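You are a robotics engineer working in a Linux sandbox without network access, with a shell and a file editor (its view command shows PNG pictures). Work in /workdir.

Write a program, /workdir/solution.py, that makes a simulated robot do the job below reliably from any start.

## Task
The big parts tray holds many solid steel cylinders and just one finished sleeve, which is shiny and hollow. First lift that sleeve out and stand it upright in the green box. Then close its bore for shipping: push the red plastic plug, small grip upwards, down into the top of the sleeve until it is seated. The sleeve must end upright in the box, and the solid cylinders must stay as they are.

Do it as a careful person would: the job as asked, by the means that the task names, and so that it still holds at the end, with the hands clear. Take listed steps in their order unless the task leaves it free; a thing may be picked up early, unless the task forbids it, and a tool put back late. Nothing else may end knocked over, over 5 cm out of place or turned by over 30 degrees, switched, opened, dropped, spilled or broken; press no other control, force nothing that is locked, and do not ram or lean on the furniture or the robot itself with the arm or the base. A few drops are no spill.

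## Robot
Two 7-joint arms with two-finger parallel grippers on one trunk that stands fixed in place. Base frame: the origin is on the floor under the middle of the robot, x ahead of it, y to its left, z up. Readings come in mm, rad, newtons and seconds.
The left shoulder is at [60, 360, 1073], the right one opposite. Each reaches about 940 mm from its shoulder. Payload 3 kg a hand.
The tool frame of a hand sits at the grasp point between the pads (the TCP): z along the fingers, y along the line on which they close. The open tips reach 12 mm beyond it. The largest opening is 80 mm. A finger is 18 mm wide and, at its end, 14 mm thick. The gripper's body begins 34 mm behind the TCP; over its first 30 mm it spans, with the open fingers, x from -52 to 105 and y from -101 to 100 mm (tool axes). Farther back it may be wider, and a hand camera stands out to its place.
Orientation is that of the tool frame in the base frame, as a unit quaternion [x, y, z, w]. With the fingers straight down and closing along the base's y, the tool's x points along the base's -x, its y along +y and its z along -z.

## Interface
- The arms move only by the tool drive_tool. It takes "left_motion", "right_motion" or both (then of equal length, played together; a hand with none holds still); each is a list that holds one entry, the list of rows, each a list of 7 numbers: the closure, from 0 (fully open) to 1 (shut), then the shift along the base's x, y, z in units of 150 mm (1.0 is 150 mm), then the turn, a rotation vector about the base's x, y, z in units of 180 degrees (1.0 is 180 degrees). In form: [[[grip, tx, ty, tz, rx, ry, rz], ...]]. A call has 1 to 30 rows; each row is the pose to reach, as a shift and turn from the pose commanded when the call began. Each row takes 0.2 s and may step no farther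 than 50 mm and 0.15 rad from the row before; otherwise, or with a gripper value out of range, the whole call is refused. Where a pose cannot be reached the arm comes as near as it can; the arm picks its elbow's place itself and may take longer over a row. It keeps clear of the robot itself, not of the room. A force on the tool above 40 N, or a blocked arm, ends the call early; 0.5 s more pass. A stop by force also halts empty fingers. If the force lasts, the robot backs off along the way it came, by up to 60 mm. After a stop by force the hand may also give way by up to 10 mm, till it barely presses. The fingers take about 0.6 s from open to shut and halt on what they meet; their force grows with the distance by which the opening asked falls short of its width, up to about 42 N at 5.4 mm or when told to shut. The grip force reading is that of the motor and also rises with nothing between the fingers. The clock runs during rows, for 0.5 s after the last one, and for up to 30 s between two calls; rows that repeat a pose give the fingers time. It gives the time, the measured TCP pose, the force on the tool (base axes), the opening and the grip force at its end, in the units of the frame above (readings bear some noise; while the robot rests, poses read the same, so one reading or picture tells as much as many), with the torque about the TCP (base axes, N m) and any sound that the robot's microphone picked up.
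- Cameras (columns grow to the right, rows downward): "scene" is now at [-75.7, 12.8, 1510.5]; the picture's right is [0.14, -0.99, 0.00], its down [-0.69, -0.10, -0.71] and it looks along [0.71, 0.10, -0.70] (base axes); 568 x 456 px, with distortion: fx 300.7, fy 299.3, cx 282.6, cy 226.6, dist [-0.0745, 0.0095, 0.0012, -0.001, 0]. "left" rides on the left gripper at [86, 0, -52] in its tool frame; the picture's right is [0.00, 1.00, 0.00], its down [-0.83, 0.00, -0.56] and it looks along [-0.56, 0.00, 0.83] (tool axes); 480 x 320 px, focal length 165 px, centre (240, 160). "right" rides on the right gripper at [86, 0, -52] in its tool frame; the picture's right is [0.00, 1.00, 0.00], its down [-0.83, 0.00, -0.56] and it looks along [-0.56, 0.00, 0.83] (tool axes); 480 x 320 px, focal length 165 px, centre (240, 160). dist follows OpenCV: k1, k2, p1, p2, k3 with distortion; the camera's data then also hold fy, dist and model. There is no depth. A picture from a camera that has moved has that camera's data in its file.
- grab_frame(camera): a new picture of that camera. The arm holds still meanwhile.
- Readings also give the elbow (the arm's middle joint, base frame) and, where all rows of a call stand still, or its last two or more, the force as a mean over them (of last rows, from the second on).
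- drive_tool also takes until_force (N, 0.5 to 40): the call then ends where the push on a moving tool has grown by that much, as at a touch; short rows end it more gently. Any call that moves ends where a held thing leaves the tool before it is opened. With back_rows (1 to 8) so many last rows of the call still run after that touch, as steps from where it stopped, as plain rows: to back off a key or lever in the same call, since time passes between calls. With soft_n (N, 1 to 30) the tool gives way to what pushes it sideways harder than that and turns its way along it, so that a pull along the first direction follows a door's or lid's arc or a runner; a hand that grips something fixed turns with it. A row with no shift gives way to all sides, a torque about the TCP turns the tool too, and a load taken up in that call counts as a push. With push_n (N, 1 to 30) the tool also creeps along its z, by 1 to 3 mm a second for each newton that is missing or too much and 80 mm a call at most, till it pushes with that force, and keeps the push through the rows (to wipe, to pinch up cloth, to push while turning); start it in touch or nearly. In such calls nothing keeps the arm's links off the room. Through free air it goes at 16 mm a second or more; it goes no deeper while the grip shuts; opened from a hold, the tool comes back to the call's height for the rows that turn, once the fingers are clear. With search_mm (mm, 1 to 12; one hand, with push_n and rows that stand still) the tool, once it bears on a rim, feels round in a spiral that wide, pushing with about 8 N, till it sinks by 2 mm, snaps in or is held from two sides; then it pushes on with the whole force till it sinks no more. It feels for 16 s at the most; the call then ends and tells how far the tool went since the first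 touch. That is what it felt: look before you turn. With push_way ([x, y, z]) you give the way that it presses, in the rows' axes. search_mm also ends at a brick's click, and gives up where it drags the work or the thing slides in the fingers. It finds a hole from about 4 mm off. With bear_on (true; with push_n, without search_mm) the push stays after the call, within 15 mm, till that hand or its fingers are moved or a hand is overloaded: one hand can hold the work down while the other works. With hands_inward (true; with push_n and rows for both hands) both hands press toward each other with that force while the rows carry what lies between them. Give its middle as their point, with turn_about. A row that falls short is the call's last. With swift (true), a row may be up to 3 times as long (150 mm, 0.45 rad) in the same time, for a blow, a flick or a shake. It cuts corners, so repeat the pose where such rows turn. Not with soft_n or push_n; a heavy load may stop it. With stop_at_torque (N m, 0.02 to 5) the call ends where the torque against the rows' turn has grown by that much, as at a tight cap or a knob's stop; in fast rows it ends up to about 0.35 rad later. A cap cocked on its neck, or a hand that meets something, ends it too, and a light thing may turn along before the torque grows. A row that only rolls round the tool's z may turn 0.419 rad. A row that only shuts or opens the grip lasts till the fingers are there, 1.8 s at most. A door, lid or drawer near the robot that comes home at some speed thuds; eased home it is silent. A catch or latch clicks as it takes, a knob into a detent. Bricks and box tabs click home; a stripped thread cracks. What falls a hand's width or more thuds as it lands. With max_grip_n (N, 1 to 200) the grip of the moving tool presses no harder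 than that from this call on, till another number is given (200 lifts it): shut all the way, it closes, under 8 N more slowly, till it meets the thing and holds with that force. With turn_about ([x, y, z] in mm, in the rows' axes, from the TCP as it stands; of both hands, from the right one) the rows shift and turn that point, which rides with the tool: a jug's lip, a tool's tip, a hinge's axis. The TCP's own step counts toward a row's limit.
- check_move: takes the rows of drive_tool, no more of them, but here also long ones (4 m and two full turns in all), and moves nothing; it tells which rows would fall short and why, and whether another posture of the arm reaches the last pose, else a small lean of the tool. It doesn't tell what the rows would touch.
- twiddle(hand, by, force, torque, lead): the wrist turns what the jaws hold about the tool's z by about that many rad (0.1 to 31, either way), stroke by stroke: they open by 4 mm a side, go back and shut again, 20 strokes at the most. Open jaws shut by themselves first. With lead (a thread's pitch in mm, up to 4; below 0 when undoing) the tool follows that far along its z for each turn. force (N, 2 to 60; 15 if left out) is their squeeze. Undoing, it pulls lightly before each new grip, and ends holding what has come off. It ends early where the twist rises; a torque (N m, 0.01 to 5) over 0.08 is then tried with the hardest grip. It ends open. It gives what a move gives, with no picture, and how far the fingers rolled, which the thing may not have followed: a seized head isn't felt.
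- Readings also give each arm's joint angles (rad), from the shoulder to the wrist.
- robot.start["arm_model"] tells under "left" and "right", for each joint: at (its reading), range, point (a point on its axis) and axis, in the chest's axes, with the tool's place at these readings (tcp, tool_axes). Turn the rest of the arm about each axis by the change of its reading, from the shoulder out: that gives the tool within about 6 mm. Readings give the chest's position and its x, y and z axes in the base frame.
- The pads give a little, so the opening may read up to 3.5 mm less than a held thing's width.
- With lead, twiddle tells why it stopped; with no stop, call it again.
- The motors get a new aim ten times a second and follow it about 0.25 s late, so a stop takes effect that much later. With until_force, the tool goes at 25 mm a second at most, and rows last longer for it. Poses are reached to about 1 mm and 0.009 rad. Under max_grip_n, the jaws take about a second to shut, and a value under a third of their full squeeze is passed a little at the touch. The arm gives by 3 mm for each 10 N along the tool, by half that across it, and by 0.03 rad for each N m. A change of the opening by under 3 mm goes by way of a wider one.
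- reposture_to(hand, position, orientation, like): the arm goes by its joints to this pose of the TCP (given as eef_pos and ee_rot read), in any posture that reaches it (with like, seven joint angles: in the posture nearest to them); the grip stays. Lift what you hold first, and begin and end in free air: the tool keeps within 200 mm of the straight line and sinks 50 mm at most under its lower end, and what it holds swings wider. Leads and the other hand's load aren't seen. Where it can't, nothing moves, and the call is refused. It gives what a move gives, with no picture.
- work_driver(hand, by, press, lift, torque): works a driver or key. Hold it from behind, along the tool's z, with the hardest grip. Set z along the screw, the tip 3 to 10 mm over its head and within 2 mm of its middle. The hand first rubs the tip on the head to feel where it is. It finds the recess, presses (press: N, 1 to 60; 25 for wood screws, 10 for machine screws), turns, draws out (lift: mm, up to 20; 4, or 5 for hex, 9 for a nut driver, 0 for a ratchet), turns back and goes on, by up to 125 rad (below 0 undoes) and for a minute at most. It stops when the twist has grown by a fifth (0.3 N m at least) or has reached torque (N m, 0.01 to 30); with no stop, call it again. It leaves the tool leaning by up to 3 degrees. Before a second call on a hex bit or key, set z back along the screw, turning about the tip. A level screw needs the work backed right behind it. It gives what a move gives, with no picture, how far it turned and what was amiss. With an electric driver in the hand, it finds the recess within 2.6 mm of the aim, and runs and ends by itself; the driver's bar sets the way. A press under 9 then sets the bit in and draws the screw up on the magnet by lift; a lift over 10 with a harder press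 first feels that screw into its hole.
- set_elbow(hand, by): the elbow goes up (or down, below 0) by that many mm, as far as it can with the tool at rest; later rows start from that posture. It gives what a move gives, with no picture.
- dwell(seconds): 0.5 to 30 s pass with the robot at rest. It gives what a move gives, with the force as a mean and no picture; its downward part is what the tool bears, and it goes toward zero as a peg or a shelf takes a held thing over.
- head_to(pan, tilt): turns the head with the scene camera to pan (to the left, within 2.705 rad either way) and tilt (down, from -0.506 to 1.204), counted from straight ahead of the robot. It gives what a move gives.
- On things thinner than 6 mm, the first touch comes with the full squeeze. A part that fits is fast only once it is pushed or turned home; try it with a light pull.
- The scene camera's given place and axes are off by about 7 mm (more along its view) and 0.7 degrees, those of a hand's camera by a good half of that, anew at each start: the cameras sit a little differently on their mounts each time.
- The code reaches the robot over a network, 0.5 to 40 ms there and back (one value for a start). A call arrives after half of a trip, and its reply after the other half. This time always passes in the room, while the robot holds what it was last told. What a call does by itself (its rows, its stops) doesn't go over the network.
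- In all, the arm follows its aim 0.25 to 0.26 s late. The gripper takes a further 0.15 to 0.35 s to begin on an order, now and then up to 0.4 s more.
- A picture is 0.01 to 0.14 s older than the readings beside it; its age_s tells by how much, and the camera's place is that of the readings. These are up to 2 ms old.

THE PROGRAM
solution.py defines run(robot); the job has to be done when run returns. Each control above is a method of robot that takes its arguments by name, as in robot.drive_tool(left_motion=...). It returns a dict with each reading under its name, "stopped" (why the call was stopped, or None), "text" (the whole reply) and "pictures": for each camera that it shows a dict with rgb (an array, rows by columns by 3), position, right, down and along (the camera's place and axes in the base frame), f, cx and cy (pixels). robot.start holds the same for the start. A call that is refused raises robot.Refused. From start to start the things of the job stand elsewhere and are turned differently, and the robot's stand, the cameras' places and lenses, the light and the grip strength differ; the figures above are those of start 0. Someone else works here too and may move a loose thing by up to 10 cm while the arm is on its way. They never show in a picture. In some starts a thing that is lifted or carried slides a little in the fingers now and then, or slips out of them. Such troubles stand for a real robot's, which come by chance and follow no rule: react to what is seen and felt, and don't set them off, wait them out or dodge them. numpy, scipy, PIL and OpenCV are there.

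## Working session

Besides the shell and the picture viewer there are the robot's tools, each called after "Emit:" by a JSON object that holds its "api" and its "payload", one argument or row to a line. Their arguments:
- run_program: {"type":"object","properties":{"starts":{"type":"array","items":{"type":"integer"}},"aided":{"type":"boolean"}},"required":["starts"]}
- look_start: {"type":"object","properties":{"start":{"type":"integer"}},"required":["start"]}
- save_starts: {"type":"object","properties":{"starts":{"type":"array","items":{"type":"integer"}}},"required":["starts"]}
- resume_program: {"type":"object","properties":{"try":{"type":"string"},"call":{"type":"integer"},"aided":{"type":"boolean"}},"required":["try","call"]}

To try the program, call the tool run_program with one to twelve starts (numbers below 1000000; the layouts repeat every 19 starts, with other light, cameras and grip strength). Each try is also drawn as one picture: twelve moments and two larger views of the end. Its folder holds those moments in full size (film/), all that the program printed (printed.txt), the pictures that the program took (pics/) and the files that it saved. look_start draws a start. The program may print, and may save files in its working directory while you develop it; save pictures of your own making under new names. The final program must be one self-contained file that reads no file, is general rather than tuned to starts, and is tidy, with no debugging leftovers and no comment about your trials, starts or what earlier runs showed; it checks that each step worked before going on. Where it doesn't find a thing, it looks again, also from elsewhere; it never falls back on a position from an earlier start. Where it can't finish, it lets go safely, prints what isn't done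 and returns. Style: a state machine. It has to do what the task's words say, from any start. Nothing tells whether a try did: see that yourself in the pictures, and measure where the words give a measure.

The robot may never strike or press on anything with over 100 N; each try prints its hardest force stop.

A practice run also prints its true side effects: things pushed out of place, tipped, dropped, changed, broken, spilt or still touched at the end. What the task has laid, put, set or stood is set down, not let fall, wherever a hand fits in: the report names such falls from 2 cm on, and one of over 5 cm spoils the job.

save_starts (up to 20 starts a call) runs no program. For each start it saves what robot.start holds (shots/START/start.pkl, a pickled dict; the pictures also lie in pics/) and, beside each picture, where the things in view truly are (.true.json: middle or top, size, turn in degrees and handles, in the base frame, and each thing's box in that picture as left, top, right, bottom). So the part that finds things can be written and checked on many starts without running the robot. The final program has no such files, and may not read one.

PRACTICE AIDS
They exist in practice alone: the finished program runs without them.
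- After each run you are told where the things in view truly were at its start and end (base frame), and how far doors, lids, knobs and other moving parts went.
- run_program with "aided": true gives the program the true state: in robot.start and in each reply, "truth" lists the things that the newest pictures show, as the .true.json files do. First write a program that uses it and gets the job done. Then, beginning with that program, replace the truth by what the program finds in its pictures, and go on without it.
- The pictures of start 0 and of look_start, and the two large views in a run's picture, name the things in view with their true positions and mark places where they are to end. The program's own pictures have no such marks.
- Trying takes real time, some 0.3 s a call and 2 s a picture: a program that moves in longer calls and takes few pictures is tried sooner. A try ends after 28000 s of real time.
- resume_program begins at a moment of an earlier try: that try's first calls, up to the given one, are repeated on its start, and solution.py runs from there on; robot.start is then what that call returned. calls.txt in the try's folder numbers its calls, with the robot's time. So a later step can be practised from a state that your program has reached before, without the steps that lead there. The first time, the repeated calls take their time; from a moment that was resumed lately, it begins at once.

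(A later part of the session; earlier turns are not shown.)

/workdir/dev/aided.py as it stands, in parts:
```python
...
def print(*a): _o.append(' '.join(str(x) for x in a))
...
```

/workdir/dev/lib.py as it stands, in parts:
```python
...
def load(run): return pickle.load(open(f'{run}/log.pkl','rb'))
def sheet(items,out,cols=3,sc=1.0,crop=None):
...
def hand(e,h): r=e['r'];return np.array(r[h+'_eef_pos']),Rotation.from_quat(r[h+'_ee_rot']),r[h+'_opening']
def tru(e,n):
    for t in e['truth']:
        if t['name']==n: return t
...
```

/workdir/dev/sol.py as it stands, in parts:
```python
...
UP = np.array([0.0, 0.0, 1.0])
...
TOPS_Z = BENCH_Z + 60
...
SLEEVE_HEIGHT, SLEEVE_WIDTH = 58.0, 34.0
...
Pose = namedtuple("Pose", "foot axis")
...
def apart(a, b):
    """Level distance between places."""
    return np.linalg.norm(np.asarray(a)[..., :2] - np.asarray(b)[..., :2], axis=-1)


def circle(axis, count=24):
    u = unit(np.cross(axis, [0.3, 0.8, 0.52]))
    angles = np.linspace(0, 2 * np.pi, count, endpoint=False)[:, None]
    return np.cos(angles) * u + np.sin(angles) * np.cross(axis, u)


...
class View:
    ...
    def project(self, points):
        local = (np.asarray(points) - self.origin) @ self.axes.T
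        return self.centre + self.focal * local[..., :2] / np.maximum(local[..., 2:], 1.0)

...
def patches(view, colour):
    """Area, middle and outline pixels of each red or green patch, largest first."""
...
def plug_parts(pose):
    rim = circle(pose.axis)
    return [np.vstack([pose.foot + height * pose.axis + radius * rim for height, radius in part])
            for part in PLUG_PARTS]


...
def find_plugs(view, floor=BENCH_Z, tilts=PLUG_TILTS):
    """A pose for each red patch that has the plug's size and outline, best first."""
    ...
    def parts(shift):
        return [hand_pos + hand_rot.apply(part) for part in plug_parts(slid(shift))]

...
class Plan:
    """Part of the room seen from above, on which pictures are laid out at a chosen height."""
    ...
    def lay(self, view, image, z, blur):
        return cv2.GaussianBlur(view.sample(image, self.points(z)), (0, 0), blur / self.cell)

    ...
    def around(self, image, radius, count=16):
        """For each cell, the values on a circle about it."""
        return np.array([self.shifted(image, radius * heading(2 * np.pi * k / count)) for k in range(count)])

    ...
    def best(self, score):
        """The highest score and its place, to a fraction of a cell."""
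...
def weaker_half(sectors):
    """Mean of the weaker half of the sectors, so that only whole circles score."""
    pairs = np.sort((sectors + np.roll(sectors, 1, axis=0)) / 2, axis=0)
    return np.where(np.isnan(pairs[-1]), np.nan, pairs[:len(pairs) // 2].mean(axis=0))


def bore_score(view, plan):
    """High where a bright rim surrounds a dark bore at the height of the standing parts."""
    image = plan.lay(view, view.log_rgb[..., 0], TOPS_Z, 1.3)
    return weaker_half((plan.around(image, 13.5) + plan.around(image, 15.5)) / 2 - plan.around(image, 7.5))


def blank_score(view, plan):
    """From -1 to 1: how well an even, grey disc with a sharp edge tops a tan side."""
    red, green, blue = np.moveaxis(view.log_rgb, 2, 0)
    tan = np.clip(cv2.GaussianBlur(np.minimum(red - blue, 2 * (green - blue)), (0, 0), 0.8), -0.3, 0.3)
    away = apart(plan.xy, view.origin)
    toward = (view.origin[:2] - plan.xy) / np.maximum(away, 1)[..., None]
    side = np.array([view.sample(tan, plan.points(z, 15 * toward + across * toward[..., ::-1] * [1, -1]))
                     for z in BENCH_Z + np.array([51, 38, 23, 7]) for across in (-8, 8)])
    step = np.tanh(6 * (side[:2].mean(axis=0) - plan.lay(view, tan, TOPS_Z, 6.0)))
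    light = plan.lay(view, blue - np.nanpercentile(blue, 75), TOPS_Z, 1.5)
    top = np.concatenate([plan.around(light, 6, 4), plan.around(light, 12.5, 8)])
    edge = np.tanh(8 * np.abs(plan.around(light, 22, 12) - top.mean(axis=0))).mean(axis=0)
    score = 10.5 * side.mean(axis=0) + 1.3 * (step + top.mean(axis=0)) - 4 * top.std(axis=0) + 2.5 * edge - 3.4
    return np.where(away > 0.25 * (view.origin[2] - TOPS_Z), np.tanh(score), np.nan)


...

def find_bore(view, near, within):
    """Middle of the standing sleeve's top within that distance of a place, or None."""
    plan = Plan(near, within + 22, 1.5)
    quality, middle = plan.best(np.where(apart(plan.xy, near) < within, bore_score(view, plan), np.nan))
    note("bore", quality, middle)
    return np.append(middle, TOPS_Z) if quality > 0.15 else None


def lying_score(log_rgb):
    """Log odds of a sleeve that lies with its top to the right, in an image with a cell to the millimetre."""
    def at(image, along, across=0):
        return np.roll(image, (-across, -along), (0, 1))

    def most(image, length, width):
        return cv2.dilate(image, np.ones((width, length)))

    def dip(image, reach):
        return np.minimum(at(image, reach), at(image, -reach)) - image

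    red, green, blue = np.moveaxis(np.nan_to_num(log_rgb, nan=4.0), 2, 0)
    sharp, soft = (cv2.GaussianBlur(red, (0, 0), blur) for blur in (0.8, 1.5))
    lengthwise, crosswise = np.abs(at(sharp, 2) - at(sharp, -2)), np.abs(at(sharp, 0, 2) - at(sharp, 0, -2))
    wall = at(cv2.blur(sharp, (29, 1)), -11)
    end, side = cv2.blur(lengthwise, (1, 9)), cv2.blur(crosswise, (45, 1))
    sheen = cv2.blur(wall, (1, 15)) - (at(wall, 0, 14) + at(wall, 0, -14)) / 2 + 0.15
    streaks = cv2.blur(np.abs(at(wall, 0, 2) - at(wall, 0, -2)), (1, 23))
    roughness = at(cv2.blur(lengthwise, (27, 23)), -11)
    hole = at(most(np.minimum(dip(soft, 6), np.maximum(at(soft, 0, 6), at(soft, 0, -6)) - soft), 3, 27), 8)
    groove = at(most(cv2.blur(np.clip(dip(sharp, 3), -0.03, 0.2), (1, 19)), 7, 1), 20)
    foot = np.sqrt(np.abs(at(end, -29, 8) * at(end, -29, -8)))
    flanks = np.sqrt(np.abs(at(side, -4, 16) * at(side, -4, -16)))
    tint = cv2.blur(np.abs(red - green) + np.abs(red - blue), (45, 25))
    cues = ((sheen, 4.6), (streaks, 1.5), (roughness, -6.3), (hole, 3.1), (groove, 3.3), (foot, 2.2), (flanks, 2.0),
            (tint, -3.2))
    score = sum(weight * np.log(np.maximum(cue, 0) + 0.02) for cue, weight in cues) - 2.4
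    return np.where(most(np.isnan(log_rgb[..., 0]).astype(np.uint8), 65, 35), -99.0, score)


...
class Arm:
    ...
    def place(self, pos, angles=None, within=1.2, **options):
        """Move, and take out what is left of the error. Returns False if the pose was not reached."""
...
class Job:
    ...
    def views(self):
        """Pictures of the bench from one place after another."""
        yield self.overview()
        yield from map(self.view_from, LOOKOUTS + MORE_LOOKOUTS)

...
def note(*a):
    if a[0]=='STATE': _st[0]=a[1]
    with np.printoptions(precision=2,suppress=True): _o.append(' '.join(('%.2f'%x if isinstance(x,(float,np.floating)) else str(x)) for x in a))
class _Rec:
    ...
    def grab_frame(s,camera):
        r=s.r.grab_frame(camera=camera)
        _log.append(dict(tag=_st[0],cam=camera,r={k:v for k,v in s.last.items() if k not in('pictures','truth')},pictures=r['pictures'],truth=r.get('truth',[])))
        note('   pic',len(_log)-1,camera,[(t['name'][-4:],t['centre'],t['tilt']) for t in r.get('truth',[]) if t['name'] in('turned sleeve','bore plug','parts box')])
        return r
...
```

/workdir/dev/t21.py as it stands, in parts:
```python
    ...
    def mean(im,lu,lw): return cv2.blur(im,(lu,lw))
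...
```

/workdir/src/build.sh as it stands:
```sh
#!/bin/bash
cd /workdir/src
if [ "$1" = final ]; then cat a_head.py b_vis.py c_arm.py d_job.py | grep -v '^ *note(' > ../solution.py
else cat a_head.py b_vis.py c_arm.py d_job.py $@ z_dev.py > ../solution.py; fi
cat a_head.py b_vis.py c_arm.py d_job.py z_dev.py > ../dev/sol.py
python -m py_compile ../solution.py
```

View /tmp/a.png

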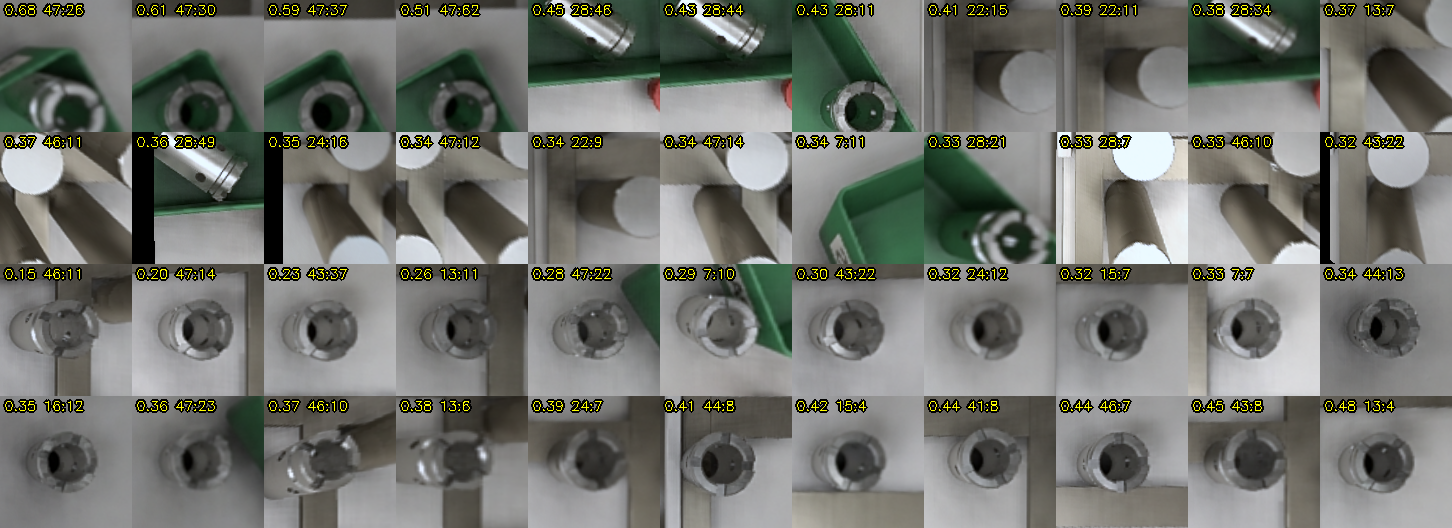

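```bash
cd /workdir/dev; cat > t28.py <<'E'
from lib import *
from sol import *
import glob,warnings;warnings.simplefilter('ignore')
def cues(view,plan):
    rgb=plan.lay(view,view.log_rgb,TOPS_Z,.9);I=rgb[...,0].copy()
    A={r:plan.around(I,r) for r in(7.5,9.6,12.8,15.2,18.5,21)};rim=(A[12.8]+A[15.2])/2
    tint=np.abs(rgb[...,0]-rgb[...,1])+np.abs(rgb[...,0]-rgb[...,2]);tn=plan.around(tint,14)
    L=lambda x:np.log(np.maximum(x,0)+.02)
    F=dict(step=L(weaker_half(rim-A[7.5])),stept=np.tanh(5*(rim-A[7.5])).mean(0),sharp=np.tanh(8*(A[12.8]-A[9.6])).mean(0),sharpw=L(weaker_half(A[12.8]-A[9.6])),
      outer=np.tanh(8*np.abs(A[15.2]-A[18.5])).mean(0),outs=np.tanh(8*(A[15.2]-A[18.5])).mean(0),tint=L(tn.mean(0)),std=L(rim.std(0)),level=rim.mean(0)-np.nanpercentile(I,75),
      flat=L(np.abs(A[12.8]-A[15.2]).mean(0)),out2=np.tanh(8*np.abs(A[21]-A[18.5])).mean(0),in2=np.tanh(8*(A[9.6]-A[7.5])).mean(0),notch=L(np.abs(rim-(np.roll(rim,1,0)+np.roll(rim,-1,0))/2).mean(0)))
    return list(F),np.array(list(F.values()))
D=[];rng=np.random.default_rng(0)
for r in sorted(glob.glob('../runs/01[2457]_*')+glob.glob('../runs/008*')):
    L,get=views(r);seen=[]
    for i,e in enumerate(L):
        if e.get('cam') not in('left','right'): continue
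        kind='survey' if e['tag'] in('before','search_sleeve') or (e['tag']=='after') else 'close'
        if e['tag'] not in('close','approach_sleeve','fetch','grasp_sleeve','before','search_sleeve','after'): continue
        v=get(i);t=tru(e,'turned sleeve');c=np.array(t['centre']) if t else None
        if t and (c[2]>790 or 15<t['tilt']<70): continue
        st=bool(t) and t['tilt']<15;aim=v.origin+[40,0,0] if v.origin[2]>900 else hand(e,e['cam'])[0]
        key=(kind,st,*np.round(v.origin/12))
        if key in seen: continue
        seen.append(key)
        plan=Plan(aim,135,1.5) if kind=='close' else Plan(aim+[40,0,0],(200,280),2.5)
        names,F=cues(v,plan);ok=np.isfinite(F).all(0);d=apart(plan.xy,c) if st else np.full(ok.shape,99.)
        pre=np.where(ok&(d>10),F[1]+F[2]+F[4]*.5,-9)
        keep=ok&((d<5)|((d>10)&((pre>np.percentile(pre,98.5))|(rng.random(ok.shape)<.005))))
        if keep.any(): D.append((r[8:]+':%d'%i,kind,F[:,keep].T.astype(np.float32),(d<5)[keep],apart(v.origin,c) if st else 0))
pickle.dump((names,D),open('/tmp/sf.pkl','wb'));print(len(D))
E
time python t28.py; cat > t29.py <<'E'
from lib import *
import sys
names,D0=pickle.load(open('/tmp/sf.pkl','rb'));rng=np.random.default_rng(0)
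D=D0;N=np.vstack([d[2][~d[3]] for d in D]).astype(float);N=N[rng.random(len(N))<.4]
def fit(idx,P):
    X=np.vstack([P,N]);Y=np.r_[np.ones(len(P)),np.zeros(len(N))]
    A=np.column_stack([X[:,idx],np.ones(len(X))]);w=np.zeros(A.shape[1]);W=np.where(Y>0,5,1.)
    for _ in range(18):
        p=1/(1+np.exp(-np.clip(A@w,-40,40)));R=np.r_[np.ones(len(idx))*.3,.001];w-=np.linalg.solve((A.T*(W*p*(1-p)))@A+np.diag(R),A.T@(W*(p-Y))+R*w)
    p=np.clip(1/(1+np.exp(-A@w)),1e-9,1-1e-9);return w,-(W*(Y*np.log(p)+(1-Y)*np.log(1-p))).sum()
P=np.vstack([x[np.argsort(-(x[:,1]+x[:,2]))[:2]] for x in(d[2][d[3]] for d in D if d[3].sum()>3)]);sel=[]
for n in range(7):
    k=min((k for k in range(len(names)) if k not in sel),key=lambda k:fit(sel+[k],P)[1]);sel.append(k);w,l=fit(sel,P);print([names[k] for k in sel],w.round(1),round(l))
    if n>2:
      for kind in('close','survey'):
        S=[(d[2][:,sel]@w[:-1]+w[-1],d[3],d[0],d[4]) for d in D if d[1]==kind]
        pos=sorted((round(float(s[y].max()),1),nm[2:],int(a)) for s,y,nm,a in S if y.sum()>3);neg=sorted((round(float(s[~y].max()),1),nm[2:]) for s,y,nm,a in S if (~y).any())
        print('   ',kind,len(pos),'pos',np.percentile([p[0] for p in pos],[0,2,5,10,50]).round(1),'neg',np.percentile([p[0] for p in neg],[50,90,98,100]).round(1),(pos[:3],neg[-2:]) if n==6 else '')
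E
python t29.py
```

```text
399
['sharpw'] [ 8.3 13.4] 1115
['sharpw', 'tint'] [ 7.8 -4.2  3. ] 506
['sharpw', 'tint', 'outer'] [ 6.6 -3.9 11.3 -5. ] 395
['sharpw', 'tint', 'outer', 'outs'] [ 6.3 -3.9 12.9  3.4 -6.1] 338
    close 114 pos [-14.    1.8   2.9   4.3   8. ] neg [-3.  -0.6  1.5  2.9] 
    survey 74 pos [-2.1  2.   3.2  4.7  8.6] neg [-4.2 -1.7 -0.   2.1] 
['sharpw', 'tint', 'outer', 'outs', 'flat'] [ 6.  -4.6 11.3  4.2  3.  -1.3] 303
    close 114 pos [-12.3   1.5   2.5   3.6   7.6] neg [-3.1 -0.2  1.2  2.8] 
    survey 74 pos [-1.4  0.3  2.9  4.9  8.7] neg [-4.5 -2.   0.5  1.9] 
['sharpw', 'tint', 'outer', 'outs', 'flat', 'std'] [ 5.8 -4.3 10.3  3.6  3.8 -2.3 -2.3] 281
    close 114 pos [-11.1   1.4   2.3   3.9   7.8] neg [-2.9 -0.9  1.5  2.8] 
    survey 74 pos [-1.1  1.2  3.4  4.4  8.9] neg [-4.4 -2.2 -0.1  3.1] 
['sharpw', 'tint', 'outer', 'outs', 'flat', 'std', 'sharp'] [ 8.  -4.3 10.   3.3  3.8 -2.6 -7.4  7.2] 256
    close 114 pos [-7.8  1.6  2.6  4.1  8.1] neg [-2.7 -0.6  1.8  2.8] ([(-7.8, '7_start47:8', 158), (1.1, '2_start20:4', 48), (1.4, '2_start13:5', 167)], [(2.3, '7_start16:13'), (2.8, '8_start4:5')])
    survey 74 pos [-1.4  1.3  3.1  4.4  9.4] neg [-4.4 -1.8  0.4  3. ] ([(-1.4, '2_start13:10', 136), (1.0, '2_start24:2', 264), (1.6, '7_start24:6', 264)], [(2.3, '5_start43:14'), (3.0, '4_start43:14')])
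real	0m35.202s
user	0m30.041s
sys	0m3.493s
```

```bash
cd /workdir/src; python - <<'E'
s=open('b_vis.py').read()
a=s.index('def bore_score');b=s.index('def blank_score')
s=s[:a]+'''def bore_score(view, plan):
    """Log odds of a grey rim with sharp edges round a darker bore, at the height of the standing parts."""
    red, green, blue = cv2.split(plan.lay(view, view.log_rgb, TOPS_Z, 0.9))
    bore = weaker_half(plan.around(red, 12.8) - plan.around(red, 9.6))
    edge = np.tanh(8 * (plan.around(red, 15.2) - plan.around(red, 18.5)))
    tint = plan.around(np.abs(red - green) + np.abs(red - blue), 14).mean(axis=0)
    return (6.3 * np.log(np.maximum(bore, 0) + 0.02) - 3.9 * np.log(tint + 0.02)
            + (12.9 * np.abs(edge) + 3.4 * edge).mean(axis=0) - 6.1)


'''+s[b:]
a=s.index('def find_bore');b=s.index('def lying_score')
s=s[:a]+'''def find_standing_sleeve(view, near, within):
    """Log odds and pose of the likeliest standing sleeve near a place."""
    plan = Plan(near, within + 22, 1.5)
    odds, middle = plan.best(np.where(apart(plan.xy, near) < within, bore_score(view, plan), np.nan))
    note("bore", odds, middle)
    return odds, Pose(np.append(middle, TOPS_Z - SLEEVE_HEIGHT), UP)


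'''+s[b:]
open('b_vis.py','w').write(s)
E
./build.sh; cd ../dev; cat > t30.py <<'E'
from lib import *
from sol import *
it=[]
for r in('012_start8','012_start6','005_start25'):
    L,get=views('../runs/'+r);n=0
    for i,e in enumerate(L):
        t=tru(e,'bore plug')
        if t and e.get('cam') in('left','right') and(r[-1]=='8' and 'plug' in e['tag'] or t['tilt']>20) and n<6:
            v=get(i);c=np.array(t['centre']);p=v.project(c).astype(int)
            if not(30<p[0]<450 and 30<p[1]<290) or np.linalg.norm(v.origin-c)>330: continue
            ps=find_plugs(v);n+=1
            im=cv2.resize(np.pad(v.rgb.clip(0,255).astype(np.uint8),((50,50),(50,50),(0,0)))[p[1]:p[1]+100,p[0]:p[0]+100],None,fx=2.5,fy=2.5,interpolation=cv2.INTER_CUBIC)
            for a,m,o in patches(v,'red')[:3]:
                for q in o: cv2.circle(im,tuple(np.int32((q-p+50.3)*2.5)),0,(255,255,0))
            for q in ps[:1]:
                for part in plug_parts(q): cv2.polylines(im,[cv2.convexHull(np.int32((v.project(part)-p+50.3)*2.5))],True,(0,255,255))
            print(r,i,e['tag'],t['centre'],t['tilt'],[((q.foot+18*q.axis).round(1).tolist(),int(np.degrees(np.arccos(q.axis[2])))) for q in ps])
            it.append((f'{r[4:]} {i}',im))
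sheet(it,'/tmp/a.png',cols=6)
E
python t30.py
```

```text
012_start8 10 approach_plug [636.0, 245.0, 753.0] 0 [([635.1, 244.6, 753.0], 0)]
012_start8 11 grasp_plug [578.0, 286.0, 753.0] 0 [([578.5, 286.0, 753.0], 0)]
012_start8 12 approach_plug [578.0, 286.0, 753.0] 0 [([577.5, 285.1, 753.0], 0)]
012_start8 13 grasp_plug [578.0, 286.0, 753.0] 0 []
012_start8 14 approach_plug [578.0, 286.0, 753.0] 0 [([577.6, 285.4, 753.0], 0)]
012_start8 15 grasp_plug [578.0, 286.0, 753.0] 0 []
012_start6 14 aim_plug [678.0, 316.0, 749.0] 72 [([682.0, 312.8, 749.0], 71)]
012_start6 16 approach_plug [678.0, 316.0, 749.0] 72 [([677.8, 315.8, 749.0], 71)]
005_start25 17 i_look [665.0, 324.0, 749.0] 72 [([670.0, 326.9, 749.0], 71)]
```

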